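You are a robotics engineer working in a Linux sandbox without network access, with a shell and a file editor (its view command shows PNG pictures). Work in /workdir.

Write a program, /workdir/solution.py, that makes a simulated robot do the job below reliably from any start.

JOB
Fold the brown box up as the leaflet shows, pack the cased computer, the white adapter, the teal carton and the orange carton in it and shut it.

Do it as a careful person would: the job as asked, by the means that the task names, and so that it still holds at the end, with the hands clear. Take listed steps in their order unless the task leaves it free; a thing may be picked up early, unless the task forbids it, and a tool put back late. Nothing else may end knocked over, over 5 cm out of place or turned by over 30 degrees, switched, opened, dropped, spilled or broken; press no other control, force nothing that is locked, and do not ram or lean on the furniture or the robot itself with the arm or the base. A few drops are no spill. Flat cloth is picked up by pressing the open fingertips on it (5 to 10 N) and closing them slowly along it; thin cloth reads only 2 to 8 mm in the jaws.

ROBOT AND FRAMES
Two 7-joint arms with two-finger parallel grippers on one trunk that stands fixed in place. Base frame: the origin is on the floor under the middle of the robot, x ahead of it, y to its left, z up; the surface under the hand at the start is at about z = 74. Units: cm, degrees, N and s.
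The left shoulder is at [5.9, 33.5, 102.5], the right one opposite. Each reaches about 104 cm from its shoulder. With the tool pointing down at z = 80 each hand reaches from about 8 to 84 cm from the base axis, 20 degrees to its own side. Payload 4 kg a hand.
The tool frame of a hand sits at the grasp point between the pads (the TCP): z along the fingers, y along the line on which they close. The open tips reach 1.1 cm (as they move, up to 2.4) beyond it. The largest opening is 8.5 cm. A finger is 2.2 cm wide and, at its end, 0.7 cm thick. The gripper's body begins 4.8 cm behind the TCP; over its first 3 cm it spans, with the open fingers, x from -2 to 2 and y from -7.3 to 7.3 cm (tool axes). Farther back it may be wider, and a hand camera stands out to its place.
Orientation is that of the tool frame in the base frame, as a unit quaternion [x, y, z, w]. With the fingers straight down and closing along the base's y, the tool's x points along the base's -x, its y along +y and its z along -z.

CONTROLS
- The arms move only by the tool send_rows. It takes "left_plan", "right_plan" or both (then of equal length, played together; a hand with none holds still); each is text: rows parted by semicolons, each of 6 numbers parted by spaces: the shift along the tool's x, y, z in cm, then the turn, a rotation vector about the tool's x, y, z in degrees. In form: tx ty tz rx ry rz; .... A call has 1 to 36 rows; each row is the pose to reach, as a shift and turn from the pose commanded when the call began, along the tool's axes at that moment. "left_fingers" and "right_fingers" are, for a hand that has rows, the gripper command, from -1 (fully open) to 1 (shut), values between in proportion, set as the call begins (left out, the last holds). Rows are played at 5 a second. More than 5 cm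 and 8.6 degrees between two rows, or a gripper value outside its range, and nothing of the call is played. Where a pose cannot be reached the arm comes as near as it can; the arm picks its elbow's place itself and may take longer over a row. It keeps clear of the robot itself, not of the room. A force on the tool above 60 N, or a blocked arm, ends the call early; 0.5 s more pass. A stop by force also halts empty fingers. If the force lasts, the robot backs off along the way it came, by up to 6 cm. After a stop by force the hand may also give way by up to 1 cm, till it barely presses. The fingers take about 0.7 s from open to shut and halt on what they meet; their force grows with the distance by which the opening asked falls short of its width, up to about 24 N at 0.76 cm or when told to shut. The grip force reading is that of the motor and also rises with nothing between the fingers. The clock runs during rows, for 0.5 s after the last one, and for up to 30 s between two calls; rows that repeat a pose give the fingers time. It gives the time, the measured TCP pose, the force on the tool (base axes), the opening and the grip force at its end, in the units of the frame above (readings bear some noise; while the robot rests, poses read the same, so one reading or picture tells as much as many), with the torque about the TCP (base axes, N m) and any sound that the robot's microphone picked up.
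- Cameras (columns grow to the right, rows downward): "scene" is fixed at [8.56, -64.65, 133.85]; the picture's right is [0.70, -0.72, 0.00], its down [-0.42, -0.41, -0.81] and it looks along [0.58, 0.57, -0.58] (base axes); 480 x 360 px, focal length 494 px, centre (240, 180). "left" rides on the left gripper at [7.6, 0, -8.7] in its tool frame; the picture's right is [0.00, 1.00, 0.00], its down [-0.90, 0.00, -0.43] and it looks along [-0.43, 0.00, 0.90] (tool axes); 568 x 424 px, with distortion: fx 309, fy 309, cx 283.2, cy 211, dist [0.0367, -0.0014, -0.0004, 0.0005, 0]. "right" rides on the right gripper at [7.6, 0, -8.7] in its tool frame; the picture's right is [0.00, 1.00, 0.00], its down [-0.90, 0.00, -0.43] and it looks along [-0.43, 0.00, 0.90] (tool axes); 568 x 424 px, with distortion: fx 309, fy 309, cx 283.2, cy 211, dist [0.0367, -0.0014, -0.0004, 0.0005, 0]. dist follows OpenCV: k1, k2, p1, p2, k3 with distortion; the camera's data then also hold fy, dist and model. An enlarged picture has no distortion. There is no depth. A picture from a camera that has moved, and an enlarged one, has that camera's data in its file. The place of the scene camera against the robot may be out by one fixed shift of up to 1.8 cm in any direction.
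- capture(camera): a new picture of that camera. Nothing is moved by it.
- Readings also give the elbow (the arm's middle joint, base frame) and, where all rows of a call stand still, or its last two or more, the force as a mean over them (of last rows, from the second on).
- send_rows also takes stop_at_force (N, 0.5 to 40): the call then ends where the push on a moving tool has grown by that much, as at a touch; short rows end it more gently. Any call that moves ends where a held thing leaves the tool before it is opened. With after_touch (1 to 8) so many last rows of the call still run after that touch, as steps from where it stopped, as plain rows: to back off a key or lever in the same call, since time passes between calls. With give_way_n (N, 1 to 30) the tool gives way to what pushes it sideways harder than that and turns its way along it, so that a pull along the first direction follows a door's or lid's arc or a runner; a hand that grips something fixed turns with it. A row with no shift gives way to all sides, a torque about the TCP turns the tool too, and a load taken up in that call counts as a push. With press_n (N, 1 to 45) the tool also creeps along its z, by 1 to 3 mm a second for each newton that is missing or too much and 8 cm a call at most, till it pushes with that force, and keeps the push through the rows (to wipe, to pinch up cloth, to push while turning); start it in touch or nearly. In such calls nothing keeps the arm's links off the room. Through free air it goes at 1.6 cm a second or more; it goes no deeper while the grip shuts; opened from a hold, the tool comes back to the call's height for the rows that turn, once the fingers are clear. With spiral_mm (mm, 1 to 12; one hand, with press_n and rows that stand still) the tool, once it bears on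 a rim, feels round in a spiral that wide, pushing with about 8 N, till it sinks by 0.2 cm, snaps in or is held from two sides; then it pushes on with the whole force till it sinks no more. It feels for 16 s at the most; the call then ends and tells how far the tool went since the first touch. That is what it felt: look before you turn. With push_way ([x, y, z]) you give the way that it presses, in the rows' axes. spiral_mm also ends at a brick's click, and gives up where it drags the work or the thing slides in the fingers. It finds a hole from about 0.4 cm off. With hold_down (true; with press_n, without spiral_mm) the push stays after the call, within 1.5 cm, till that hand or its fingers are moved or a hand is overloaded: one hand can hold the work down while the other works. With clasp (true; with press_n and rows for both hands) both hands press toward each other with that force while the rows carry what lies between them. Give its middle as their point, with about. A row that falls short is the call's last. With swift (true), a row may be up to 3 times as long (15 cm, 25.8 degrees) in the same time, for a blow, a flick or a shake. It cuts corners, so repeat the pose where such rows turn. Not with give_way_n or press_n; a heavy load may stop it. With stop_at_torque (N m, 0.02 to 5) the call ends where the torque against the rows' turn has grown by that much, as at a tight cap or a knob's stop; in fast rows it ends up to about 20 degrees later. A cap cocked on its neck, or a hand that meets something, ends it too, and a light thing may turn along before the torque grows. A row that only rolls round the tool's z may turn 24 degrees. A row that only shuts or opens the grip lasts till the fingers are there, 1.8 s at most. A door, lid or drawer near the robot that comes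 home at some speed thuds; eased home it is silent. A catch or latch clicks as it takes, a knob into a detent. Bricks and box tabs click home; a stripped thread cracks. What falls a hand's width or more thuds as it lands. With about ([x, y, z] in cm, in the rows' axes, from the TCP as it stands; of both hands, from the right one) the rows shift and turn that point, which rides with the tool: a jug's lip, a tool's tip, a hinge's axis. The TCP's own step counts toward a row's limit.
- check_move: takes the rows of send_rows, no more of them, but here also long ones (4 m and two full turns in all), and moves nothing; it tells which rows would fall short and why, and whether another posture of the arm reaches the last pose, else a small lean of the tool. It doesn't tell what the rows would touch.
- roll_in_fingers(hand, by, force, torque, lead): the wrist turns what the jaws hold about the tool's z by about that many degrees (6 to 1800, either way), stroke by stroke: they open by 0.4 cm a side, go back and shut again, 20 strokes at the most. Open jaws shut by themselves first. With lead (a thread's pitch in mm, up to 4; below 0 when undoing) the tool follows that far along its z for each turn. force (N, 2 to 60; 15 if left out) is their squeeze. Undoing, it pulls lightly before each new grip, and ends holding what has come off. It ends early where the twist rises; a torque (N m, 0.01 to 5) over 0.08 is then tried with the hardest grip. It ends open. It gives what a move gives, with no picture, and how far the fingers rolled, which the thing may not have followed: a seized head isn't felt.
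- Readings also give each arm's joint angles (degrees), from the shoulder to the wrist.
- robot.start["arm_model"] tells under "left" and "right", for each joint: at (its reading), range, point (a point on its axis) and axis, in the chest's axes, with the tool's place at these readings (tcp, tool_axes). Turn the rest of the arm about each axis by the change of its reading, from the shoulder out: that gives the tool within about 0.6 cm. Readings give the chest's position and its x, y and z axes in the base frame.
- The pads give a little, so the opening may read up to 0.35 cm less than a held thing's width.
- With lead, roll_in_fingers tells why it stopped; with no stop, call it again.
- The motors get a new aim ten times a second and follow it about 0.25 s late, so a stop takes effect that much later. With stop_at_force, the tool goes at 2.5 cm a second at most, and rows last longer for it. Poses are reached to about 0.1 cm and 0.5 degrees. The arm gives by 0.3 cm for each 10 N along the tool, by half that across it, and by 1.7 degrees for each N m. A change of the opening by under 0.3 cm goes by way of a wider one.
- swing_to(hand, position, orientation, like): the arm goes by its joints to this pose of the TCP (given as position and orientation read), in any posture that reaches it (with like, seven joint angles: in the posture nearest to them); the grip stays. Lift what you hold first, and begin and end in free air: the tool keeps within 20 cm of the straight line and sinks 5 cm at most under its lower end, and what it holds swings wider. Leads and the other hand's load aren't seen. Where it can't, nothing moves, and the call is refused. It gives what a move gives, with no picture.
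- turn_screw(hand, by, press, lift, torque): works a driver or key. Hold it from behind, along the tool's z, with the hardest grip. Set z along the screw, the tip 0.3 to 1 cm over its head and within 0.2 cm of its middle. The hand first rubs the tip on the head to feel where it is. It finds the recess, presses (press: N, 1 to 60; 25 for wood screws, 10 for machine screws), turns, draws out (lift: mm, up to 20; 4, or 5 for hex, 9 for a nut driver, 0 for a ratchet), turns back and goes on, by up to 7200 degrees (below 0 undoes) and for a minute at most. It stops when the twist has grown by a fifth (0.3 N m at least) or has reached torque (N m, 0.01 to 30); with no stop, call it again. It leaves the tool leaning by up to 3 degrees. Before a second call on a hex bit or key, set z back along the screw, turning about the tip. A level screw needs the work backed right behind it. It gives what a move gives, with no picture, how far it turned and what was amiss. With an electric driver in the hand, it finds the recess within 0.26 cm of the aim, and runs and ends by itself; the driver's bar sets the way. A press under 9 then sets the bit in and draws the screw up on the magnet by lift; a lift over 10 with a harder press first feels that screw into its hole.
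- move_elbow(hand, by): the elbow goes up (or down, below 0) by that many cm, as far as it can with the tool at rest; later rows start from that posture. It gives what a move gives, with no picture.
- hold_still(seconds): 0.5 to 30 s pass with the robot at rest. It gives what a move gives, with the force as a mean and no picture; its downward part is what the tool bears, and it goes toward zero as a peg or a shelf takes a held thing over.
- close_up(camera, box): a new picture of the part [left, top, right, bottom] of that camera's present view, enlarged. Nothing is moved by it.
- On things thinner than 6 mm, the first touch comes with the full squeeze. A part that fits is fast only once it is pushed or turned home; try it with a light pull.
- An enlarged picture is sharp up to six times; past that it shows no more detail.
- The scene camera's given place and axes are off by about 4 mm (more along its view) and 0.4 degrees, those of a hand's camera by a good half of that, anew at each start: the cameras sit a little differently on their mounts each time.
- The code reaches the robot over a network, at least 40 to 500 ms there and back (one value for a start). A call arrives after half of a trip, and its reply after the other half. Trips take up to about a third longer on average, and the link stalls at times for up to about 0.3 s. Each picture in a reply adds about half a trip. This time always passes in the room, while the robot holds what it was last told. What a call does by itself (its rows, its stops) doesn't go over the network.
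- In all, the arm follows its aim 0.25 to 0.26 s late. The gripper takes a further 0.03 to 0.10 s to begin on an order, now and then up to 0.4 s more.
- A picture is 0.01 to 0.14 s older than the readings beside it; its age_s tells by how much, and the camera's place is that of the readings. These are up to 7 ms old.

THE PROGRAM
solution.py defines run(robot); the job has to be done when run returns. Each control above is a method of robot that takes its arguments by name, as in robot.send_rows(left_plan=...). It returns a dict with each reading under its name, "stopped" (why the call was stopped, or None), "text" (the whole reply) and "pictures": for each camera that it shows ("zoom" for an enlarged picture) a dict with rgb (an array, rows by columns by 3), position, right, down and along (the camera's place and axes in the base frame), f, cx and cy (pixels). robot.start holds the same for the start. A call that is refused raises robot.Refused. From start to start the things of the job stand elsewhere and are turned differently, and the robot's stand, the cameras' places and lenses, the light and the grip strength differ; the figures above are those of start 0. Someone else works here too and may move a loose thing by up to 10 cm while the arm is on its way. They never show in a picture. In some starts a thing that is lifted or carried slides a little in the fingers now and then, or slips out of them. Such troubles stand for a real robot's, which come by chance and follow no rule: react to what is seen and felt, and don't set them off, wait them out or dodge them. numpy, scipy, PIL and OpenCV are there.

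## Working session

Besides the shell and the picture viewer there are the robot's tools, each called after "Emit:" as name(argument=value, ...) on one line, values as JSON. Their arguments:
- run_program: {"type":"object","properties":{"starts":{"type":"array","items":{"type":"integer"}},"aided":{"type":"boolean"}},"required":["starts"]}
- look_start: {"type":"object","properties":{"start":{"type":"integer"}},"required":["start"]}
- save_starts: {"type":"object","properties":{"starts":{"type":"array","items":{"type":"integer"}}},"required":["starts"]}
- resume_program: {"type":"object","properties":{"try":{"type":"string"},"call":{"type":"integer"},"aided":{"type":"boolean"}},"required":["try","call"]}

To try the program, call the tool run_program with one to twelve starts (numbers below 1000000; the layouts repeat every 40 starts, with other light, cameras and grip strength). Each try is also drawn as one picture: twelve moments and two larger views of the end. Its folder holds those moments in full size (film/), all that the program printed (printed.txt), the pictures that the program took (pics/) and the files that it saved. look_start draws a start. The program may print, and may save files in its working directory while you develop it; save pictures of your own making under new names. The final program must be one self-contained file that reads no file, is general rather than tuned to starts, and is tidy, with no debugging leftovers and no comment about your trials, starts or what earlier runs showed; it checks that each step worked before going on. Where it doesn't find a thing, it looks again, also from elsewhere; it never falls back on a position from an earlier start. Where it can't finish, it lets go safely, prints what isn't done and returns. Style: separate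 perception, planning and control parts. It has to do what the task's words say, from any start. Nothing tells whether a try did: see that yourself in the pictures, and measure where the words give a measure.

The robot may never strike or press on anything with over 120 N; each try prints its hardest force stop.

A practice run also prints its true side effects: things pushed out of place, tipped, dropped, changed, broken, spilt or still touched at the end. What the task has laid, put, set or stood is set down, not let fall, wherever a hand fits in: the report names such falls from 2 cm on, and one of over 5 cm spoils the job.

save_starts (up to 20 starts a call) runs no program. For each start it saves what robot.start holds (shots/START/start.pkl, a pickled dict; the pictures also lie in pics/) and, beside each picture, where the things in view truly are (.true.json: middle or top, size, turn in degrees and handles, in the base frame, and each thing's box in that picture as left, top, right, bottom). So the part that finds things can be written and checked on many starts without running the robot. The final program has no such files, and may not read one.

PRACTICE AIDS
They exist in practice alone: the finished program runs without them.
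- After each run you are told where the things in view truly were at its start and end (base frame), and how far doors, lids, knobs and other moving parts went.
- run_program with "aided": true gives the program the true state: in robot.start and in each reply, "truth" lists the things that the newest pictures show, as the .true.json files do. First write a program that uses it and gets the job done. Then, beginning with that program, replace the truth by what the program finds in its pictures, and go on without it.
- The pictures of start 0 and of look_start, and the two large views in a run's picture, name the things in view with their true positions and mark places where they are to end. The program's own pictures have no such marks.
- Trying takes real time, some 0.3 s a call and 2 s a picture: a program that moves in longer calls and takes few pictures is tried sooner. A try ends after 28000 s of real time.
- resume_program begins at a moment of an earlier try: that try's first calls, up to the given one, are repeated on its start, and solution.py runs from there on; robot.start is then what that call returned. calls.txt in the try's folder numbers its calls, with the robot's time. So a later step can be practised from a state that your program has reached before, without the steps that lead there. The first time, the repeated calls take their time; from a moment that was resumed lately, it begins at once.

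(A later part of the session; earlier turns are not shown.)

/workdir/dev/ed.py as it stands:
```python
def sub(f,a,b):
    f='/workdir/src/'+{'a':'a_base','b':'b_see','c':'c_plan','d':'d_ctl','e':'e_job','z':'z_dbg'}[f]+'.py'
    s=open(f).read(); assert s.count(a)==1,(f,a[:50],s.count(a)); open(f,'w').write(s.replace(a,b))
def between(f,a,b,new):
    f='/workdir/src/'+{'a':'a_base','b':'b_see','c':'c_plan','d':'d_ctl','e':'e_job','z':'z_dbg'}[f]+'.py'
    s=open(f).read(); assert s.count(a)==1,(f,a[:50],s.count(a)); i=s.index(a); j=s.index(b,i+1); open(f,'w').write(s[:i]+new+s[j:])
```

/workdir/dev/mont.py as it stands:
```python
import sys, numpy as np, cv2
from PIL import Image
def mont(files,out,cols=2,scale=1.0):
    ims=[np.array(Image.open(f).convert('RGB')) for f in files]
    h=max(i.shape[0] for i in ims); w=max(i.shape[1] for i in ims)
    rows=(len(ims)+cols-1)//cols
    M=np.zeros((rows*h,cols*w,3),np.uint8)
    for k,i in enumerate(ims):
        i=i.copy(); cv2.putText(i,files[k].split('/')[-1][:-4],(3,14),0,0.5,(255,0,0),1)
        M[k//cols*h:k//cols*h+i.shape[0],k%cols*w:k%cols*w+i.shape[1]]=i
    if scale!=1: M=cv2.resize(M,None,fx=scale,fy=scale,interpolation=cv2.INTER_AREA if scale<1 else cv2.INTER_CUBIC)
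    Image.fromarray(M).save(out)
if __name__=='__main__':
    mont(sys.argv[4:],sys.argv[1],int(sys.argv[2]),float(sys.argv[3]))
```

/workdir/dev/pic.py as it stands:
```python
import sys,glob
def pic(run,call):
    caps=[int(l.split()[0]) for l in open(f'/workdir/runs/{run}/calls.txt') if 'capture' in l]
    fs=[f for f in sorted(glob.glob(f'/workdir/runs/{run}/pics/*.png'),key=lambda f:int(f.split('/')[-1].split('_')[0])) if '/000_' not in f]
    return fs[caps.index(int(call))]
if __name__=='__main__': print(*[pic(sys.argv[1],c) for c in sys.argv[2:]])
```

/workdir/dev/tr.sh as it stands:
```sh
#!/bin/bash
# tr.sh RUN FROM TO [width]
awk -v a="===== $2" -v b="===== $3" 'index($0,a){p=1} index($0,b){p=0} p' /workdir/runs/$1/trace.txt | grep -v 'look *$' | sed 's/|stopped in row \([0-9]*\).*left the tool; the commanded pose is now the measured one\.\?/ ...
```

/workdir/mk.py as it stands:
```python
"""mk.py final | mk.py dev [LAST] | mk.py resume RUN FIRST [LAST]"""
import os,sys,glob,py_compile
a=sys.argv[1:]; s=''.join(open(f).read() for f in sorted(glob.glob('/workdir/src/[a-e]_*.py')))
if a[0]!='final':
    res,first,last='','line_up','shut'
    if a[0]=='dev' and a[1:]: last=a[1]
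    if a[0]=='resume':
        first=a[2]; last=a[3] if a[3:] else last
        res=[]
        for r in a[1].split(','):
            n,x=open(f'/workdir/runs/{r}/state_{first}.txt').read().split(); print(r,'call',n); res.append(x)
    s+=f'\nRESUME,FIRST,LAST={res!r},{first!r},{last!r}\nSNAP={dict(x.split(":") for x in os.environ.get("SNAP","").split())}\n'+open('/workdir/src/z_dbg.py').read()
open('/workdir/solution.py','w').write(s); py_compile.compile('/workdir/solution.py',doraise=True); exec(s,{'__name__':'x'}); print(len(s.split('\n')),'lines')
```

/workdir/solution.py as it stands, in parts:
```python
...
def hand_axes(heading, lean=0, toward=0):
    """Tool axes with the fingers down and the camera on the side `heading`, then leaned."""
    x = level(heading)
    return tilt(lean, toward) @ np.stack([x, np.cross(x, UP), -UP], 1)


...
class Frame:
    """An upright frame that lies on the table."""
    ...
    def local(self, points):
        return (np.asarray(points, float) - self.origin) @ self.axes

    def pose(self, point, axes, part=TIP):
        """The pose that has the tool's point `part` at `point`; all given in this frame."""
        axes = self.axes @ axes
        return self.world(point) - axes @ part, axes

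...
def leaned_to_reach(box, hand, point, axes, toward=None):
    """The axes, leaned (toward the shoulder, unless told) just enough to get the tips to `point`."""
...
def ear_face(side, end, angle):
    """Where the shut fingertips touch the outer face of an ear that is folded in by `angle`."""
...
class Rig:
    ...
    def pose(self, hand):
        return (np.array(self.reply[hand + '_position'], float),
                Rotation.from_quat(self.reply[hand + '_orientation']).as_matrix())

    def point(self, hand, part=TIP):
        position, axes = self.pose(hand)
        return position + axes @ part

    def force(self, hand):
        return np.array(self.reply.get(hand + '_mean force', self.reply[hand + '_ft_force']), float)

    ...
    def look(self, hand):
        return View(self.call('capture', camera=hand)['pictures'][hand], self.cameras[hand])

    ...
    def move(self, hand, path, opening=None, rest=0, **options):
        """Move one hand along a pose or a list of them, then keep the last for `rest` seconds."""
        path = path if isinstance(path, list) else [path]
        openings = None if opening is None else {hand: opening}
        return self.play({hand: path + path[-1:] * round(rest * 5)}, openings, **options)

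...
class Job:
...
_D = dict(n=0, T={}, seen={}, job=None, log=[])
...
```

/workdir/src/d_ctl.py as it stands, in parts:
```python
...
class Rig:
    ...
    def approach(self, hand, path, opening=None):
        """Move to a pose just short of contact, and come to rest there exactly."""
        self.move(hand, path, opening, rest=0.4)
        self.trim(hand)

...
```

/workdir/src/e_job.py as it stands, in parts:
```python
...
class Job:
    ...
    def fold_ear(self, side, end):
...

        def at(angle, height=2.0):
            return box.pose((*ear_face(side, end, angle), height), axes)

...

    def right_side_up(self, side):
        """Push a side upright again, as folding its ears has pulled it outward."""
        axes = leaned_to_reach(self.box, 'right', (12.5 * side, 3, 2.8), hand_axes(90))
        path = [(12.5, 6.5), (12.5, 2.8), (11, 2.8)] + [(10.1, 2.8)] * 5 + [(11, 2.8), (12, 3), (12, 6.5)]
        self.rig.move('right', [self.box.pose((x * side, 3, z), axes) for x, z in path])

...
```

View /workdir/runs/058_start38/film.png

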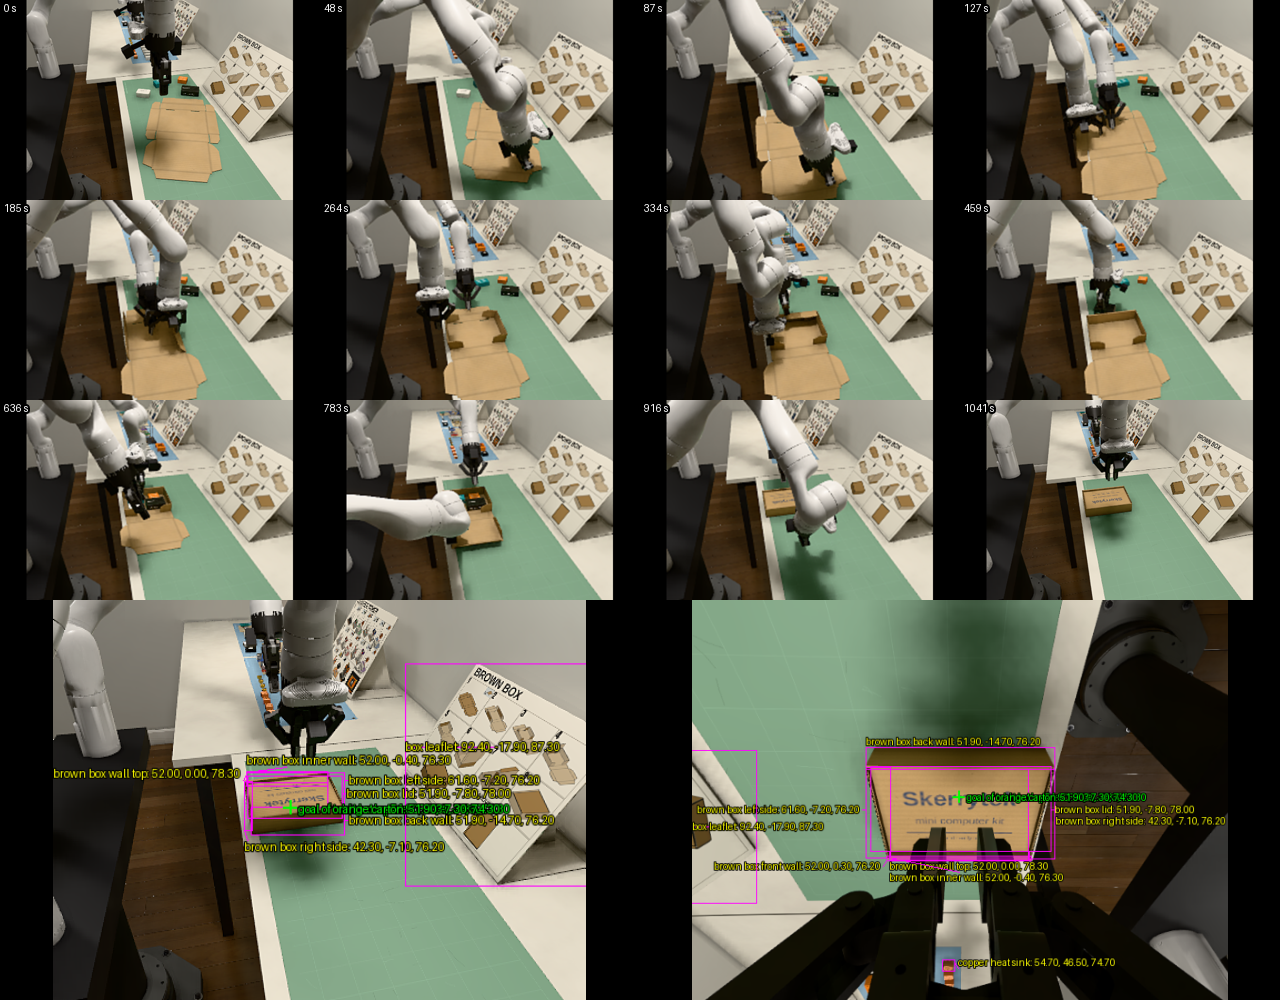

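```bash
cd /workdir; for r in 9 33 13 38; do grep -E 'drag lhold' runs/058_start$r/trace.txt | cut -d' ' -f4- | tr '\n' ';'; echo; done; dev/tr.sh 058_start9 fold_ears zzz 170 | tail -22; echo; dev/tr.sh 058_start33 fold_ears raise_front 170 | tail -20
```

```text
lhold17 rhold12 box[51.7,-23.2,74.2]172t0;lhold11 rhold15 box[50.6,-23.3,74.2]177t0;
lhold18 rhold16 box[55.0,-27.2,74.2]179t0;
lhold15 rhold14 box[52.5,-14.1,74.2]169t0;lhold11 rhold16 box[50.1,-17.0,74.2]179t0;
lhold15 rhold16 box[54.6,-25.2,74.2]173t0;lhold14 rhold13 box[51.1,-26.4,74.2]178t0;
    fit_box 50.75 -23.54 177.43 moved -0.04 -0.03 0.01 n 127/172 ERR 0.25 -0.04 0.43
98 fold_ears.fold_ear.approach lhold17 R [-12.3 9.7 6.3] F[0 0 0] o0.01 
99 fold_ears.fold_ear lhold18 R [-7.3 5.0 2.0 ] F[0 0 0] o0.01 LBE151 LS73
100 fold_ears.fold_ear lhold17 R [-6.9 8.0 6.5] F[-1 -1 0] o0.01 LBE85
101 fold_ears.fold_ear.approach lhold17 R [-12.5 -9.7 6.7] F[0 0 0] o0.01 
102 fold_ears.fold_ear lhold18 R [-7.2 -5.0 2.0 ] F[0 0 0] o0.01 LFE149
103 fold_ears.fold_ear lhold18 R [-6.6 -7.8 6.5] F[0 1 0] o0.01 LFE84
104 fold_ears.right_side_up lhold17 R [-11.9 3.1 6.5] F[1 0 0] o0.01 box[50.1,-23.4,74.2]176t0 LS80
105 fold_ears.measure.view_box lhold18 R [4.4 3.1 17.7] F[0 0 0] o0.01 
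    fit_box 50.39 -23.41 176.12 moved -0.36 0.13 -1.31 n 116/171 ERR 0.29 -0.01 0.12
    card_share 0.00
    card_share 0.00
107 fold_ears.fold_ear.approach lhold18 R [12.3 9.8 6.5] F[0 0 0] o0.01 
108 fold_ears.fold_ear lhold18 R [7.3 5.2 2.0 ] F[0 0 0] o0.01 RBE146 RS74
109 fold_ears.fold_ear lhold18 R [6.8 8.0 6.5] F[-1 -1 1] o0.01 RBE82
110 fold_ears.fold_ear.approach lhold18 R [12.2 -9.7 6.4] F[0 -1 0] o0.01 
111 fold_ears.fold_ear lhold1 R [12.2 -9.8 3.0 ] F[0 2 0] o0.01 |stopped in row 3 (left hand): the force on the tool passed its limit at 60 N (the readings are from after
TROUBLE a move ended early: stopped in row 3 (left hand): the force on the tool passed its limit at 60 N (the readings are from after the stop); the commanded pose is now
112 let_go.release.grip lhold0 R [12.3 -9.8 3.1] F[0 0 0] o1.49 RFE3 RS73
113 let_go.release.grip L [-0.2 -13.9 1.0 ] F[0 0 1] o1.50 box[51.1,-23.4,74.2]177t0
114 let_go.<lambda>.lift R [12.2 -9.7 20.2] F[0 0 -1] o1.49 
115 let_go.<lambda>.lift L [-0.1 -13.9 20.0 ] F[0 0 -1] o1.50 

88 fold_ears.measure.view_box lhold17 R [4.3 2.8 18.1] F[0 0 0] o0.00 
    fit_box 54.58 -27.66 177.55 moved -0.46 0.02 -1.53 n 120/171 ERR 0.08 -0.26 -0.45
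    card_share 0.00
    card_share 0.00
90 fold_ears.fold_ear.approach lhold17 R [12.5 9.4 6.6] F[0 0 0] o0.00 
91 fold_ears.fold_ear lhold17 R [7.3 5.1 2.1] F[0 0 0] o0.00 RBE144 RS75
92 fold_ears.fold_ear lhold17 R [6.8 8.1 6.7] F[1 0 0] o0.00 RBE81
93 fold_ears.fold_ear.approach lhold17 R [12.3 -9.7 6.7] F[0 -1 0] o0.00 
94 fold_ears.fold_ear lhold15 R [7.9 -5.2 2.3] F[11 -2 15] o0.00 box[63.2,-25.6,75.1]-155t8 RFE10 FW8 RS40
95 fold_ears.fold_ear lhold15 R [6.6 -7.7 6.4] F[0 1 1] o0.00 box[63.4,-25.4,74.2]-155t0 FW0 RFE1 RS69
96 fold_ears.right_side_up lhold17 R [12.0 3.1 6.5] F[0 0 0] o0.00 
97 fold_ears.measure.view_box lhold16 R [4.1 3.1 17.8] F[0 0 0] o0.00 
    fit_box NONE
99 fold_ears.measure.view_box lhold16 R [8.1 6.1 17.8] F[1 1 0] o0.00 
    fit_box NONE
101 fold_ears.measure.view_box lhold16 R [1.2 3.8 17.7] F[-1 0 0] o0.00 
    fit_box NONE
    card_share 0.00
    card_share 0.00
103 fold_ears.lift L [-0.4 -14.0 7.8] F[0 1 0] o0.01 
```

```bash
cd /workdir; ls runs/058_start9/film runs/058_start33/film | tr '\n' ' '; sed -n 108,112p runs/058_start9/calls.txt | cut -c1-200; grep '=====' runs/058_start{9,33,38,13}/trace.txt | grep -E 'ears|raise_front'; dev/tr.sh 058_start33 fold_ears raise_front 170 | head -9;  dev/tr.sh 058_start38 fold_ears raise_front 170 | tail -12
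```

```text
runs/058_start33/film: 00_0s.png 01_32s.png 02_50s.png 03_68s.png 04_87s.png 05_108s.png 06_122s.png 07_147s.png 08_183s.png 09_221s.png 10_266s.png 11_305s.png  runs/058_start9/film: 00_0s.png 01_30s.png 02_43s.png 03_66s.png 04_81s.png 05_103s.png 06_115s.png 07_147s.png 08_173s.png 09_208s.png 10_233s.png 11_275s.png 108 262.6 s send_rows
109 264.0 s send_rows
110 266.1 s send_rows
111 267.3 s send_rows
112 268.8 s send_rows
runs/058_start9/trace.txt:===== fold_ears [  28   54  -22   74  -15   34 -114] [ -7   7  -9 128   5  20  -6]
runs/058_start33/trace.txt:===== fold_ears [  26   63  -34   59    7   40 -130] [-24  13 -20 121   5  21   2]
runs/058_start33/trace.txt:===== raise_front [  11   57  -38   77    6   35 -123] [ -4  15  -9 118  14  23 -18]
runs/058_start38/trace.txt:===== fold_ears [  28   58  -28   69   -4   34 -124] [-26   8 -23 128   6  20  -2]
runs/058_start38/trace.txt:===== raise_front [  12   52  -33   84   -5   32 -113] [  8   7  -2 129  17  21 -28]
runs/058_start13/trace.txt:===== fold_ears [ 29  47  -9  86 -40  33 -92] [ -2   8 -17 128  22  22 -32]
runs/058_start13/trace.txt:===== raise_front [ 15  43 -11  97 -41  35 -79] [ 21   9  -7 125  30  26 -53]
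===== fold_ears [  26   63  -34   59    7   40 -130] [-24  13 -20 121   5  21   2]
72 fold_ears.hold L [-0.3 -13.9 9.9] F[0 0 0] o0.01 
73 hold.press.approach L [-0.2 -14.0 2.1] F[0 0 0] o0.01 
74 fold_ears.hold.press L [-0.1 -13.9 0.9] F[2 -1 7] o0.01 
75 fold_ears.hold.press L [-0.1 -13.9 0.9] F[2 -1 10] o0.01 
76 fold_ears.hold.press L [-0.1 -13.9 0.9] F[2 -2 16] o0.01 
77 fold_ears.hold.press L [-0.1 -13.9 0.9] F[-1 1 15] o0.01 
78 fold_ears.hold.press L [-0.1 -13.9 0.9] F[1 -1 17] o0.01 
79 fold_ears.measure.view_box lhold17 R [4.3 3.0 17.7] F[0 0 0] o0.00 
106 fold_ears.fold_ear.approach lhold17 R [12.3 9.8 6.7] F[0 0 0] o0.01 
107 fold_ears.fold_ear lhold17 R [7.2 5.2 2.0 ] F[0 0 0] o0.01 RBE148 RS74
108 fold_ears.fold_ear lhold17 R [6.7 8.0 6.5] F[1 0 1] o0.01 RBE84
109 fold_ears.fold_ear.approach lhold17 R [12.4 -9.7 6.6] F[0 -1 0] o0.01 
110 fold_ears.fold_ear lhold17 R [7.2 -5.1 2.0 ] F[0 0 0] o0.01 RFE145
111 fold_ears.fold_ear lhold17 R [6.6 -8.0 6.4] F[0 0 -1] o0.01 RFE82
112 fold_ears.right_side_up lhold17 R [11.8 3.0 6.4] F[-1 -1 -1] o0.01 box[51.5,-26.6,74.2]179t0 RS81
113 fold_ears.measure.view_box lhold17 R [4.1 3.1 17.7] F[0 0 0] o0.01 
    fit_box 51.53 -26.53 178.73 moved 0.73 -0.02 2.59 n 131/171 ERR 0.03 0.07 -0.27
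    card_share 0.00
    card_share 0.00
115 fold_ears.lift L [-0.3 -14.1 7.9] F[0 0 0] o0.00 
```

```bash
cd /workdir; python3 dev/mont.py /tmp/m.png 3 0.85 runs/058_start9/film/10_233s.png runs/058_start33/film/09_221s.png runs/058_start33/film/10_266s.png; grep -E '^(93|94|95) ' runs/058_start33/calls.txt
```

```text
93 231.3 s send_rows
94 237.8 s send_rows
95 239.2 s send_rows
```

View /tmp/m.png

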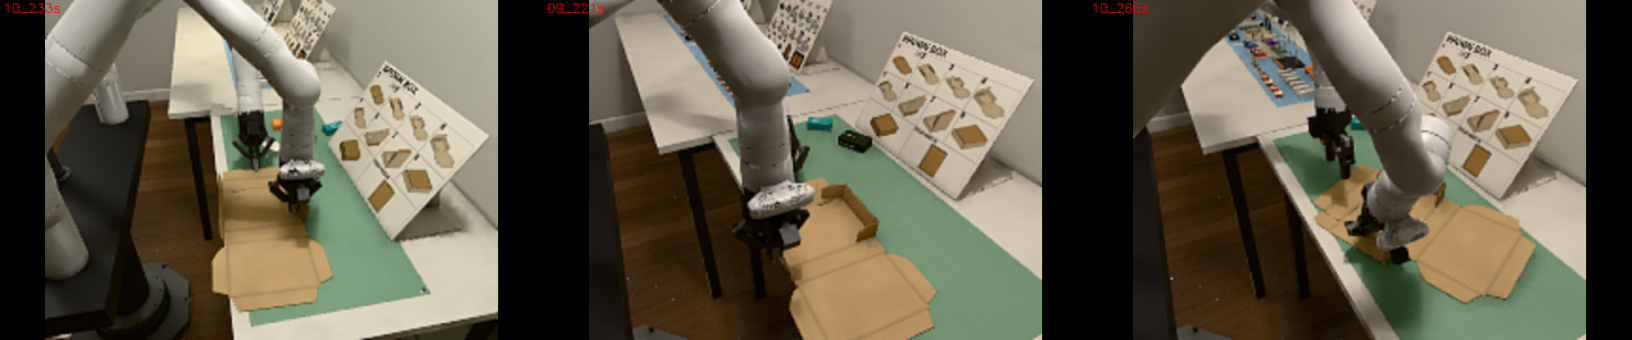

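```bash
cd /workdir; cat > dev/x1.py <<'E'

def run(robot):
    job=Job(robot); rig=job.rig; rig.holding={'left'}
    job.box=box=Frame(50.39,-23.41,176.12) if rig.pose('left')[0][0]<53 else Frame(54.58,-27.66,177.55)
    side,end=1,-1
    axes = leaned_to_reach(box, 'right', (12 * side, 10 * end, 2), hand_axes(90))
    at=lambda angle,height=2.0: box.pose((*ear_face(side, end, angle), height), axes)
    for a,h in ((-20,5),(-20,4),(-20,3),(-20,2),(-10,2),(0,2),(8,2),(15,2),(30,2),(45,2)):
        rig.move('right',at(a,h),rest=0.2); rig.look('right'); T=_D['T']
        print(a,h,box.local(rig.point('right')),rig.force('right')@box.axes,rig.force('left')@box.axes,[T['brown box '+k]['now'] for k in ('right side','right front ear','front wall')],T['brown box']['centre'],T['brown box']['yaw'],T['brown box'].get('tilt'))
        if a in (0,15): robot.close_up(camera='scene',box=[100,130,300,280])
E
python3 mk.py dev && cat dev/x1.py >> solution.py
```

```text
1626 lines
```

Emit:
resume_program(try="runs/058_start33", call=93, aided=true)

```text
start 33: the program ran to its end; ended at 247 s after 22 calls; force stops 0; side effects: kit box inner is still touched; kit box right front ear is still touched; picture: runs/059_start33/film.png
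truly, at the start (base frame, cm): brown box middle [61.7, -18.8, 74.1], turned 169.0 degrees; cased computer middle [79.9, -1.7, 75.3], turned -63.0 degrees; brown box inside top [61.7, -19.0, 74.3], turned 169.0 degrees; white adapter middle [62.0, 1.2, 75.2], turned -9.0 degrees; teal carton middle [75.9, 12.3, 75.2], turned 144.0 degrees; orange carton middle [63.0, 9.9, 75.1], turned 173.0 degrees; brown box right back ear middle [48.5, -25.8, 74.1], turned to 0.0 degrees (shut 90.0, open 0.0); brown box right side middle [50.2, -16.6, 74.1], turned to 0.0 degrees (shut 90.0, open 0.0); brown box right lid wing middle [47.6, -35.1, 74.1], turned to 0.0 degrees (shut 90.0, open 0.0); brown box back wall middle [59.9, -28.1, 74.1], turned to -0.0 degrees (shut 90.0, open 0.0); brown box lid middle [58.2, -36.9, 74.1], turned to 0.0 degrees (shut 90.0, open 0.0); brown box right front ear middle [52.1, -7.1, 74.1], turned to 0.0 degrees (shut 90.0, open 0.0); brown box front wall middle [63.6, -9.5, 74.1], turned to -0.0 degrees (shut 90.0, open 0.0); brown box wall top middle [64.0, -7.2, 74.1], turned to -0.0 degrees (shut 90.0, open 0.0); brown box lid flap middle [56.5, -45.3, 74.1], turned to 0.0 degrees (shut 90.0, open 0.0); brown box left back ear middle [71.4, -30.3, 74.1], turned to 0.0 degrees (shut 90.0, open 0.0)
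truly, at the end (base frame, cm): brown box middle [54.5, -27.4, 74.2], turned 178.0 degrees; cased computer middle [79.9, -1.7, 75.3], turned -63.0 degrees; brown box inside top [54.5, -27.6, 74.3], turned 178.0 degrees; white adapter middle [62.0, 1.2, 75.2], turned -9.0 degrees; teal carton middle [75.9, 12.3, 75.2], turned 144.0 degrees; orange carton middle [63.0, 9.9, 75.1], turned 173.0 degrees; brown box right front ear middle [47.1, -18.2, 76.1], turned to 44.0 degrees (shut 90.0, open 0.0); brown box inner wall middle [55.1, -13.2, 74.1], turned to 0.2 degrees (shut 90.0, open 0.0); brown box wall top middle [55.0, -15.5, 74.1], turned to -0.2 degrees (shut 90.0, open 0.0); brown box front wall middle [54.9, -17.9, 74.1], turned to -0.0 degrees (shut 90.0, open 0.0); brown box right side middle [45.0, -27.0, 76.2], turned to 92.1 degrees (shut 90.0, open 0.0); brown box left front ear middle [62.3, -20.3, 76.6], turned to 83.0 degrees (shut 90.0, open 0.0); brown box right back ear middle [47.0, -34.6, 76.1], turned to 81.0 degrees (shut 90.0, open 0.0); brown box left side middle [64.5, -27.8, 76.2], turned to 80.1 degrees (shut 90.0, open 0.0); brown box back wall middle [54.2, -36.9, 74.2], turned to -0.0 degrees (shut 90.0, open 0.0); brown box left back ear middle [62.0, -35.1, 76.6], turned to 82.3 degrees (shut 90.0, open 0.0)
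truly, parts that move: brown box right back ear turns from 90 (shut) to 0 (open) degrees: 0 at the start, -1.3 to 143.8 on the way, 81 at the end; brown box right side turns from 90 (shut) to 0 (open) degrees: 0 at the start, -0.4 to 134.9 on the way, 92.1 at the end; brown box right lid wing turns from 90 (shut) to 0 (open) degrees: 0 at the start, 0 to 0.1 on the way, 0.1 at the end; brown box back wall turns from 90 (shut) to 0 (open) degrees: -0 at the start, -0.3 to 0.1 on the way, -0 at the end; brown box lid turns from 90 (shut) to 0 (open) degrees: 0 at the start, -0.1 to 0 on the way, 0 at the end; brown box right front ear turns from 90 (shut) to 0 (open) degrees: 0 at the start, -1.3 to 44.4 on the way, 44 at the end; brown box front wall turns from 90 (shut) to 0 (open) degrees: -0 at the start, -0.1 to 0.3 on the way, -0 at the end; brown box wall top turns from 90 (shut) to 0 (open) degrees: -0 at the start, -0.3 to -0 on the way, -0.2 at the end
-20 5 [12.1 -9.6  4.9] [-0.2  0.5 -0.5] [ 1.3 -0.6 17. ] [73.7, -1.2, -0.0] [54.5, -27.4, 74.2] 178.0 0
-20 4 [12.1 -9.7  3.9] [-0.1 -0.1  0.2] [ 1.8 -1.4 17.2] [73.7, -1.2, -0.0] [54.5, -27.4, 74.2] 178.0 0
-20 3 [12.3 -9.7  2.9] [ 0.  -0.3 -0.5] [ 1.4 -1.8 17. ] [73.7, -0.5, -0.0] [54.5, -27.4, 74.2] 178.0 0
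-20 2 [12.2 -9.7  1.9] [-0.2  0.1 -0.2] [ 1.5 -0.7 16.3] [74.1, 1.4, -0.0] [54.5, -27.4, 74.2] 178.0 0
-10 2 [ 11.5 -10.1   2. ] [-0.8  0.2  0. ] [ 2.5 -0.3 16.8] [81.8, 5.0, -0.0] [54.5, -27.4, 74.2] 178.0 0
0 2 [ 10.8 -10.3   1.9] [ 0.8  1.6 -0.6] [ 1.8 -1.2 17.1] [89.9, 7.5, -0.0] [54.5, -27.4, 74.2] 178.0 0
8 2 [ 10.6 -10.4   2. ] [2.4 0.  0.4] [ 1.8 -1.1 17.4] [91.2, 11.1, -0.0] [54.5, -27.4, 74.2] 178.0 0
15 2 [ 10.3 -10.5   1.9] [ 2.2  0.6 -0.4] [ 1.2 -1.5 16.7] [92.2, 15.5, -0.0] [54.5, -27.4, 74.2] 178.0 0
30 2 [  9.6 -10.6   1.9] [0.5 0.1 0.6] [ 2.3 -1.6 16.4] [92.4, 28.8, -0.0] [54.5, -27.4, 74.2] 178.0 0
45 2 [  8.9 -10.2   1.9] [1.2 0.2 0.5] [ 2.6 -0.9 16.8] [92.1, 44.1, -0.0] [54.5, -27.4, 74.2] 178.0 0
```

```bash
cd /workdir; python3 - <<'E'
exec(open('dev/ed.py').read())
between('e','        def at(angle, height=2.0):','    def right_side_up','''        def at(angle, height=2.0, clear=0.0):
            return box.pose(np.array([*ear_face(side, end, angle), height]) + X * side * clear, axes)

        self.rig.approach('right', at(-20, 6.5, 1.3), 0)
        self.rig.move('right', [at(-20, 4, 1.3), at(-20, 2, 1.3)]
                      + [at(angle) for angle in (-20, -10, *range(0, 91, 15), *np.linspace(105, 148, 5))], rest=3)
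        self.rig.move('right', [at(123), at(98, 4), at(98, 6.5)])

''')
sub('e',"path = [(12.5, 6.5), (12.5, 2.8), (11, 2.8)] + [(10.1, 2.8)] * 5 + [(11, 2.8), (12, 3), (12, 6.5)]","path = [(13.4, 6.5)] * 2 + [(13.4, 2.8), (12, 2.8), (11, 2.8)] + [(10.1, 2.8)] * 5 + [(11, 2.8), (12.5, 3), (12.5, 6.5)]")
E
dev/tr.sh 058_start27 fold_back zzz 150 | grep -v -E 'hold_tray|hold.press' | sed -n '1,24p;50,70p'; echo ------1; dev/tr.sh 058_start1 fold_back zzz 150 | grep -v -E 'hold_tray|hold.press' | head -22;  echo ------13; dev/tr.sh 058_start13 raise_lid zzz 250 | grep -v -E 'hold_tray|hold.press' | head -12
```

```text
===== fold_back [-16  30 -45 111  17  32 -36] [ 38   9   6 126  28  26 -55]
289 fold_back.measure.view_box lhold20 R [4.3 12.1 17.7] F[0 1 0] o0.00 
    fit_box 48.50 -7.82 179.45 moved 0.07 -0.05 -0.16 n 199/271 ERR 0.10 0.08 -0.55
291 fold_back.grip_lid_flap lhold21 R [-0.0 25.3 6.2] F[1 0 0] o8.50 
292 grip_lid_flap.catch.approach lhold20 R [0.1 25.3 0.3] F[0 0 0] o8.50 
293 fold_back.grip_lid_flap.catch lhold20 R [-0.0 24.3 -0.9] F[1 11 3] o8.50 
294 fold_back.grip_lid_flap.catch lhold21 R [0.0 22.3 7.2] F[1 11 4] o8.50 LF4 LID18 BW8
295 fold_back.grip_lid_flap lhold21 R [-0.2 19.9 12.4] F[0 7 5] o8.50 box[48.6,-6.6,74.1]179t0 adap[43.7,-9.6,75.5]180t0 teal[44.3,-3.8,75.5]-1t0 oran
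296 fold_back.grip_lid_flap lhold20 R [-0.1 20.1 13.3] F[0 0 -1] o5.07 BW12 LID31
297 fold_back.grip_lid_flap.grip lhold20 R [-0.1 20.1 13.3] F[0 2 0] o0.32 LF-1 LID38
298 fold_back lhold20 R [-0.1 20.2 13.3] F[0 0 0] o0.28 LF-4 BW14
299 fold_back lhold20 R [-0.1 20.2 13.3] F[1 -1 0] o0.28 LID35
300 fold_back lhold20 R [-0.1 20.2 13.5] F[-1 -2 -1] o0.28 BW19 LID31
301 fold_back lhold20 R [-0.1 20.3 13.5] F[-1 -3 -2] o0.28 BW22 LID28
302 fold_back lhold20 R [-0.0 20.3 13.6] F[-1 -4 -5] o0.28 
303 fold_back lhold20 R [-0.1 3.3 19.0 ] F[1 1 3] o0.33 LID39 BW68
304 fold_back lhold19 R [-0.1 24.7 2.1] F[0 -12 10] o0.37 box[48.6,-7.0,74.1]179t0 adap[43.7,-10.0,75.5]180t0 teal[44.2,-4.2,75.5]-1t0 oran[52.6,-3.8,
305 fold_back.lift L [-3.8 1.1 10.0 ] F[0 0 1] o0.02 box[48.6,-7.6,74.1]180t0 comp[52.1,-10.2,75.6]-1t0 adap[43.7,-10.6,75.5]180t0 teal[44.2,-4.8,75.5
306 fold_back.hold L [0.0 15.1 10.1] F[0 0 0] o0.02 teal[44.2,-4.8,75.5]0t0
313 fold_back.grip lhold25 R [-0.2 25.2 2.1] F[0 0 -1] o5.00 LF51
314 fold_back.lift lhold26 R [-0.3 25.1 7.8] F[1 -1 1] o5.00 
===== fold_wings [  30   59  -22   80  -18   22 -112] [-12  32 -16 107  12  42 -11]
315 fold_wings.measure.view_box lhold25 R [4.3 21.0 17.7] F[1 0 0] o0.02 
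    fit_box 48.62 -7.73 179.67 moved 0.12 0.09 0.22 n 109/140 ERR 0.12 -0.13 -0.33
341 fold_over.catch.approach lhold24 R [9.9 19.5 0.3] F[0 0 0] o8.50 
342 fold_wings.fold_over.catch lhold24 R [8.9 19.4 -1.1] F[9 -3 1] o8.50 
343 fold_wings.fold_over.catch lhold24 R [8.9 19.4 -1.2] F[16 -4 3] o8.50 
344 fold_wings.fold_over.catch lhold24 R [6.9 19.5 0.9] F[0 0 0] o8.50 
345 fold_wings.fold_over lhold24 R [9.9 19.5 1.0 ] F[0 1 0] o8.50 
346 fold_over.catch.approach lhold24 R [10.0 19.3 0.4] F[0 0 0] o8.50 
347 fold_wings.fold_over.catch lhold24 R [8.8 19.5 -1.1] F[12 -1 3] o8.50 
348 fold_wings.fold_over.catch lhold24 R [8.9 19.5 -1.1] F[17 -2 3] o8.50 
349 fold_wings.fold_over.catch lhold24 R [6.9 19.7 0.9] F[-1 -1 0] o8.50 
350 fold_wings.fold_over lhold23 R [9.6 19.8 0.8] F[0 0 -1] o8.50 
351 fold_over.catch.approach lhold24 R [9.8 19.7 0.3] F[0 0 0] o8.50 
352 fold_wings.fold_over.catch lhold24 R [8.8 19.4 -1.1] F[12 -1 4] o8.50 
353 fold_wings.fold_over.catch lhold23 R [8.8 19.4 -1.1] F[16 -3 3] o8.50 
354 fold_wings.fold_over.catch lhold25 R [6.9 19.5 0.9] F[0 0 1] o8.50 
355 fold_wings.fold_over lhold24 R [9.8 19.4 0.9] F[-1 -1 0] o8.50 
356 fold_over.catch.approach lhold24 R [9.7 19.4 0.2] F[0 0 0] o8.50 
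357 fold_wings.fold_over.catch lhold24 R [7.7 19.6 -0.8] F[1 0 0] o8.50 
358 fold_wings.fold_over.catch lhold24 R [7.6 19.5 -0.9] F[8 0 2] o8.50 
359 fold_wings.fold_over.catch lhold23 R [7.4 19.6 -0.9] F[13 1 2] o8.50 
360 fold_wings.fold_over.catch lhold23 R [7.4 19.6 -1.0 ] F[15 1 3] o8.50 
361 fold_wings.fold_over.catch lhold24 R [6.0 19.5 1.0 ] F[0 0 0] o8.50 
------1
===== fold_back [-19  44 -49  89  26  45 -34] [ 36  22  13 106  11  30 -34]
366 fold_back.measure.view_box lhold22 R [4.1 12.3 17.9] F[0 0 0] o0.01 
    fit_box 60.59 -5.38 179.63 moved 0.02 -0.12 -0.05 n 149/268 ERR -0.01 -0.28 -0.37
368 fold_back.grip_lid_flap lhold23 R [-0.3 24.9 6.1] F[1 1 1] o8.50 
369 grip_lid_flap.catch.approach lhold22 R [-0.2 25.1 0.4] F[0 0 0] o8.50 
370 fold_back.grip_lid_flap.catch lhold22 R [0.1 23.9 -0.9] F[0 4 2] o8.50 
371 fold_back.grip_lid_flap.catch lhold22 R [0.1 23.9 -0.9] F[0 9 2] o8.50 
372 fold_back.grip_lid_flap.catch lhold23 R [0.2 22.0 7.2] F[1 10 4] o8.50 comp[64.0,-7.4,75.6]-1t0 LF4 LID17 BW8
373 fold_back.grip_lid_flap lhold21 R [0.0 19.8 12.4] F[1 8 4] o8.50 box[60.7,-3.8,74.1]179t0 comp[64.2,-7.4,75.6]0t0 adap[56.4,-7.3,75.5]1t0 teal[56.
374 fold_back.grip_lid_flap lhold21 R [0.1 20.5 13.2] F[-1 3 3] o5.07 BW4
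375 fold_back.grip_lid_flap.grip lhold22 R [0.1 20.5 13.4] F[0 5 4] o0.31 comp[64.1,-7.4,75.6]-1t0 BW0 LID50
376 fold_back lhold22 R [0.1 20.5 13.5] F[-1 3 3] o0.27 LF2
377 fold_back lhold22 R [0.1 20.5 13.6] F[-1 2 2] o0.27 BW3 LID48
378 fold_back lhold22 R [0.1 20.5 13.7] F[-2 2 1] o0.32 
379 fold_back lhold22 R [0.1 20.5 13.7] F[-2 1 0] o0.32 BW5 LID46
380 fold_back lhold22 R [0.1 20.7 13.7] F[-3 0 0] o0.32 BW7 LID43
381 fold_back lhold22 R [0.1 20.8 13.9] F[0 -1 -2] o0.32 BW10 LID39
382 fold_back lhold22 R [0.1 20.8 13.9] F[-1 -2 -3] o0.32 
383 fold_back lhold22 R [-0.0 3.3 19.2] F[-3 1 0] o0.25 LBE85 LID62 BW46
384 fold_back lhold2 R [-0.1 12.2 18.8] F[0 2 0] o0.02 |LEFT9 LBE81 BW15
385 fold_back lhold21 R [0.2 25.4 1.8] F[0 0 0] o0.02 LID5 BW0
TROUBLE the lid's flap slipped out of the fingers
------13
===== raise_lid [ 53  61  26  75 -74  47 -79] [-15  12 -25 123  24  23 -29]
401 raise_lid.approach lhold21 R [9.3 23.3 6.4] F[0 0 0] o3.48 
402 raise_lid lhold20 R [9.2 18.5 1.2] F[-1 -1 0] o3.48 
403 raise_lid.grip lhold22 R [8.8 18.6 1.3] F[-4 0 1] o0.39 comp[54.7,-10.4,75.6]-178t0 adap[46.4,-11.6,75.5]-179t0 RW89
404 raise_lid.lift L [-0.2 15.0 9.8] F[1 0 0] o0.01 box[51.2,-8.3,74.1]-180t0 teal[46.9,-5.8,75.5]-180t0 oran[55.4,-5.0,75.4]-179t0
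412 raise_lid lhold22 R [9.2 9.6 11.1] F[1 2 -9] o0.29 |right hand out of reach, approached as far as the arm can: row 19 (row 19: the arm would meet the other arm; short by 0.4 cm and 2.0 degrees) box[51.2,-8.3,74.4]180t1 adap[46.4,-11.6,75.9]179t1 
TROUBLE a move ended early: out of reach
413 let_go.release.grip lhold19 R [9.1 9.5 11.1] F[0 0 -1] o1.79 box[51.3,-8.4,74.1]-180t0 adap[46.5,-11.7,75.5]180t0 teal[47.0,-5.9,75.5]-180t0 LBE85 RBE81 RW91 BW18
414 let_go.release.grip L [-3.7 0.5 3.4] F[0 0 1] o1.49 
415 let_go.<lambda>.lift R [9.0 9.5 20.1] F[0 0 0] o1.79 
416 let_go.<lambda>.lift L [-3.5 0.4 18.5] F[0 0 0] o1.49 
```

```bash
cd /workdir; dev/tr.sh 058_start38 raise_lid zzz 190 | grep -v -E 'hold_tray|hold.press' | head -70
```

```text
===== raise_lid [ 34  60 -10  74 -35  29 -98] [-14  10 -27 127  26  22 -35]
365 raise_lid.approach lhold22 R [9.2 23.3 6.3] F[0 0 0] o3.47 
366 raise_lid lhold21 R [9.3 18.5 1.2] F[1 0 0] o3.47 
367 raise_lid.grip lhold23 R [9.0 18.4 1.3] F[-4 0 1] o0.33 box[51.9,-7.4,74.1]-180t0 comp[55.6,-9.8,75.6]0t0 adap[47.2,-10.4,75.5]0t0 teal[47.7,-4.7,75.5]0t0 oran[56.0,-4.3,75.4]-180t0 RW89
368 raise_lid.lift L [-0.2 15.4 10.1] F[1 0 -1] o0.01 comp[55.6,-10.0,75.6]-1t0 adap[47.2,-10.5,75.5]-1t0 teal[47.9,-4.7,75.5]-1t0
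376 raise_lid lhold23 R [9.4 6.8 11.2] F[3 3 -10] o0.33 box[51.9,-7.5,74.4]178t1 adap[47.1,-10.3,75.9]-2t1 teal[47.9,-4.5,75.8]-2t1 oran[56.2,-4.5,75.5]178t1 LBE89 BW87 RBE89
377 raise_lid lhold23 R [9.4 6.8 11.2] F[3 3 -10] o0.33 
378 raise_lid lhold21 R [9.1 14.2 8.9] F[-2 -4 -8] o0.33 box[52.1,-7.8,74.1]179t0 comp[55.7,-10.0,75.8]0t4 adap[47.4,-10.7,75.5]-1t0 teal[48.0,-5.0,75.5]0t0 oran[56.2,-4.7,75.4]180t0 LBE86 L
379 raise_lid.grip lhold20 R [9.1 14.2 8.9] F[0 0 -1] o3.52 LID1 BW42
380 raise_lid lhold20 R [9.3 13.9 15.9] F[0 -1 0] o3.52 
381 raise_lid lhold20 R [14.9 27.0 16.0 ] F[1 0 0] o0.01 
382 raise_lid.lift L [-3.7 0.8 10.1] F[0 0 1] o0.01 comp[55.7,-10.1,75.6]0t0
===== shut [ 20  47  -9  82 -35  42 -88] [ -2  26  43 119 -43  76  69]
383 shut.measure_front L [4.3 -7.9 13.8] F[0 0 0] o8.50 
    fit_box 52.03 -7.72 179.68 moved -0.30 -0.46 1.62 n 72/129 ERR -0.07 0.08 0.68
385 shut.tuck_lid.approach L [0.1 -9.4 2.8] F[0 0 -1] o0.00 
386 shut.tuck_lid L [-0.1 -8.3 2.8] F[-1 0 -1] o0.00 
387 shut.tuck_lid.approach R [0.0 18.7 8.6] F[-1 0 0] o0.01 LID5
388 shut.tuck_lid R [0.0 0.8 7.2] F[-1 0 2] o0.01 box[52.0,-7.4,74.1]179t0 comp[55.7,-9.8,75.6]0t0 adap[47.3,-10.4,75.5]-1t0 teal[47.9,-4.6,75.5]0t0 oran[56.2,-4.3,75.4]180t0 LID66 BW91
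389 shut.tuck_lid.approach L [0.0 -8.5 10.0 ] F[0 0 0] o0.00 LBE90 RBE90
390 shut.tuck_lid L [-0.1 -7.9 7.7] F[-1 -1 2] o0.00 LF55 LID72
391 shut.tuck_lid R [0.0 8.1 2.6] F[0 1 0] o0.01 
392 shut.tuck_lid L [-0.1 -7.3 7.0 ] F[0 -3 1] o0.00 LF65 BW85 LID77
393 shut.tuck_lid L [-0.1 -6.7 6.5] F[1 -5 3] o0.00 box[52.0,-7.7,74.1]179t0 oran[56.2,-4.6,75.4]179t0 LF84
394 shut.tuck_lid L [-0.1 -6.4 5.9] F[0 -9 2] o0.00 box[52.1,-8.0,74.1]179t0 comp[55.8,-10.4,75.6]0t0 adap[47.4,-11.0,75.5]-1t0 teal[48.0,-5.2,75.5]0t0 oran[56.3,-4.9,75.4]180t0 LF93 LID80
395 shut.tuck_lid L [-0.1 -6.3 5.1] F[0 -10 2] o0.00 LF101 LID82
396 shut.tuck_lid L [-0.1 -6.4 4.6] F[2 -9 6] o0.00 
397 shut.tuck_lid L [-0.1 -8.6 6.7] F[0 0 0] o0.00 box[52.0,-7.6,74.1]180t0 comp[55.6,-9.9,75.6]0t0 adap[47.3,-10.6,75.5]0t0 teal[47.8,-4.8,75.5]0t0 oran[56.1,-4.4,75.4]180t0 LF90
398 shut.tuck_lid L [-0.1 -5.2 9.8] F[-1 0 0] o0.00 
399 shut.tuck_lid L [0.1 -5.2 4.7] F[0 0 1] o0.00 BW87 LF86 LID93
400 shut.tuck_lid L [0.0 -5.2 4.2] F[0 0 1] o0.00 LID95
401 shut.tuck_lid L [-0.1 -5.2 8.7] F[1 0 0] o0.00 
402 shut.tuck_lid R [-0.1 24.6 5.5] F[0 0 0] o0.01 
403 shut.tuck_lid L [-0.1 -20.0 16.0 ] F[0 0 0] o0.00 
404 shut.lid_is_down R [0.1 13.9 17.2] F[0 0 0] o0.01 
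    fit_box 51.94 -7.16 179.79 moved -0.09 0.56 0.10 n 82/192 ERR -0.06 0.44 -0.21
    card_share 0.00
    card_share 0.60
406 shut R [8.0 29.1 15.9] F[0 0 -1] o0.01 
407 shut.measure_front L [4.2 -8.1 13.7] F[0 0 0] o8.46 
    fit_box 51.88 -7.55 180.07 moved -0.05 -0.39 0.28 n 61/129 ERR -0.12 0.05 0.07
409 shut.tuck_lid.approach L [-0.0 -9.5 2.7] F[0 0 -1] o0.01 
410 shut.tuck_lid L [-0.1 -8.3 2.9] F[1 0 0] o0.01 
411 shut.tuck_lid.approach R [-0.0 18.9 8.5] F[0 0 0] o0.01 
412 shut.tuck_lid R [0.1 0.7 7.1] F[-1 -1 -1] o0.01 
413 shut.tuck_lid.approach L [0.0 -8.5 9.9] F[0 0 0] o0.01 
414 shut.tuck_lid L [-0.0 -7.8 7.8] F[0 0 0] o0.01 
415 shut.tuck_lid R [0.0 8.2 2.6] F[1 1 -1] o0.01 
416 shut.tuck_lid L [-0.0 -7.2 7.1] F[0 0 -1] o0.01 
417 shut.tuck_lid L [0.0 -6.4 6.6] F[-1 1 0] o0.01 
418 shut.tuck_lid L [0.0 -5.9 5.9] F[0 0 0] o0.01 
419 shut.tuck_lid L [0.1 -5.7 5.2] F[0 0 0] o0.01 
420 shut.tuck_lid L [0.0 -5.9 4.5] F[-1 0 0] o0.01 
421 shut.tuck_lid L [-0.1 -8.6 6.8] F[-1 1 0] o0.01 
422 shut.tuck_lid L [-0.1 -5.2 9.7] F[0 0 0] o0.01 
423 shut.tuck_lid L [0.0 -5.1 4.7] F[-1 0 0] o0.01 
424 shut.tuck_lid L [-0.0 -5.1 4.2] F[0 0 0] o0.01 
425 shut.tuck_lid L [-0.0 -5.1 8.9] F[0 0 1] o0.01 
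426 shut.tuck_lid R [-0.0 24.5 5.6] F[-1 0 0] o0.01 
427 shut.tuck_lid L [0.1 -19.9 16.0 ] F[0 1 1] o0.01 
428 shut.lid_is_down R [0.1 13.7 17.3] F[0 0 0] o0.01 
    fit_box 51.88 -7.00 179.70 moved -0.01 0.55 -0.36 n 83/192 ERR -0.02 0.40 -0.30
    card_share 0.00
    card_share 0.60
430 shut R [8.0 29.0 16.1] F[0 0 0] o0.01 
431 shut.measure_front L [4.2 -7.9 13.9] F[0 0 0] o8.46 
    fit_box 51.86 -7.38 179.99 moved -0.01 -0.38 0.29 n 66/129 ERR -0.04 0.02 -0.01
433 shut.tuck_lid.approach L [0.1 -9.5 2.9] F[0 1 -1] o0.00 
434 shut.tuck_lid L [-0.1 -8.2 2.9] F[-1 -1 0] o0.00 
435 shut.tuck_lid.approach R [-0.1 18.8 8.7] F[-1 0 0] o0.01 
```

```bash
cd /workdir; dev/tr.sh 058_start27 fold_back zzz 150 | tail -22 | head -18; python3 dev/mont.py /tmp/m.png 2 1 $(python3 dev/pic.py 058_start38 384 405)
```

```text
412 fold_wings.fold_over.catch lhold22 R [6.2 19.7 0.8] F[15 2 3] o8.50 comp[52.6,-9.9,75.6]2t0 RW33
413 fold_wings.fold_over lhold22 R [7.9 19.5 1.0 ] F[1 1 1] o8.49 RW11
414 fold_wings.fold_over lhold21 R [5.9 19.5 0.9] F[13 -2 6] o8.50 RW46
415 fold_wings.fold_over lhold21 R [1.4 22.3 -0.1] F[1 -1 5] o8.50 RW160
416 fold_wings.fold_over lhold22 R [1.4 22.3 -0.1] F[1 -1 5] o8.50 
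417 fold_wings.fold_over lhold22 R [5.3 22.4 7.2] F[0 0 0] o8.48 RW96
418 fold_wings.measure.view_box lhold22 R [4.1 21.1 17.8] F[0 0 0] o0.00 
    fit_box NONE
420 fold_wings.measure.view_box lhold22 R [8.1 24.2 18.1] F[0 0 0] o0.00 Q[-15 -2 -19 138 4 20 -10] 
    fit_box NONE
422 fold_wings.measure.view_box lhold22 R [1.2 22.0 18.0 ] F[-1 0 0] o0.00 
    fit_box NONE
    card_share 0.00
===== raise_lid [  30   59  -22   80  -18   21 -112] [-10   8 -19 127  19  22 -26]
424 raise_lid.approach lhold22 R [9.3 23.2 6.5] F[1 0 0] o3.46 
425 raise_lid lhold26 R [9.4 18.4 1.2] F[1 0 5] o3.46 box[49.0,-7.3,74.1]179t0 comp[52.5,-10.0,75.6]-1t0 adap[44.1,-10.2,75.5]179t0 teal[44.8,-4.3,75.
426 raise_lid.grip lhold26 R [9.5 18.5 1.1] F[1 0 5] o0.00 RW129
TROUBLE the lid's wing is not between the fingers
```

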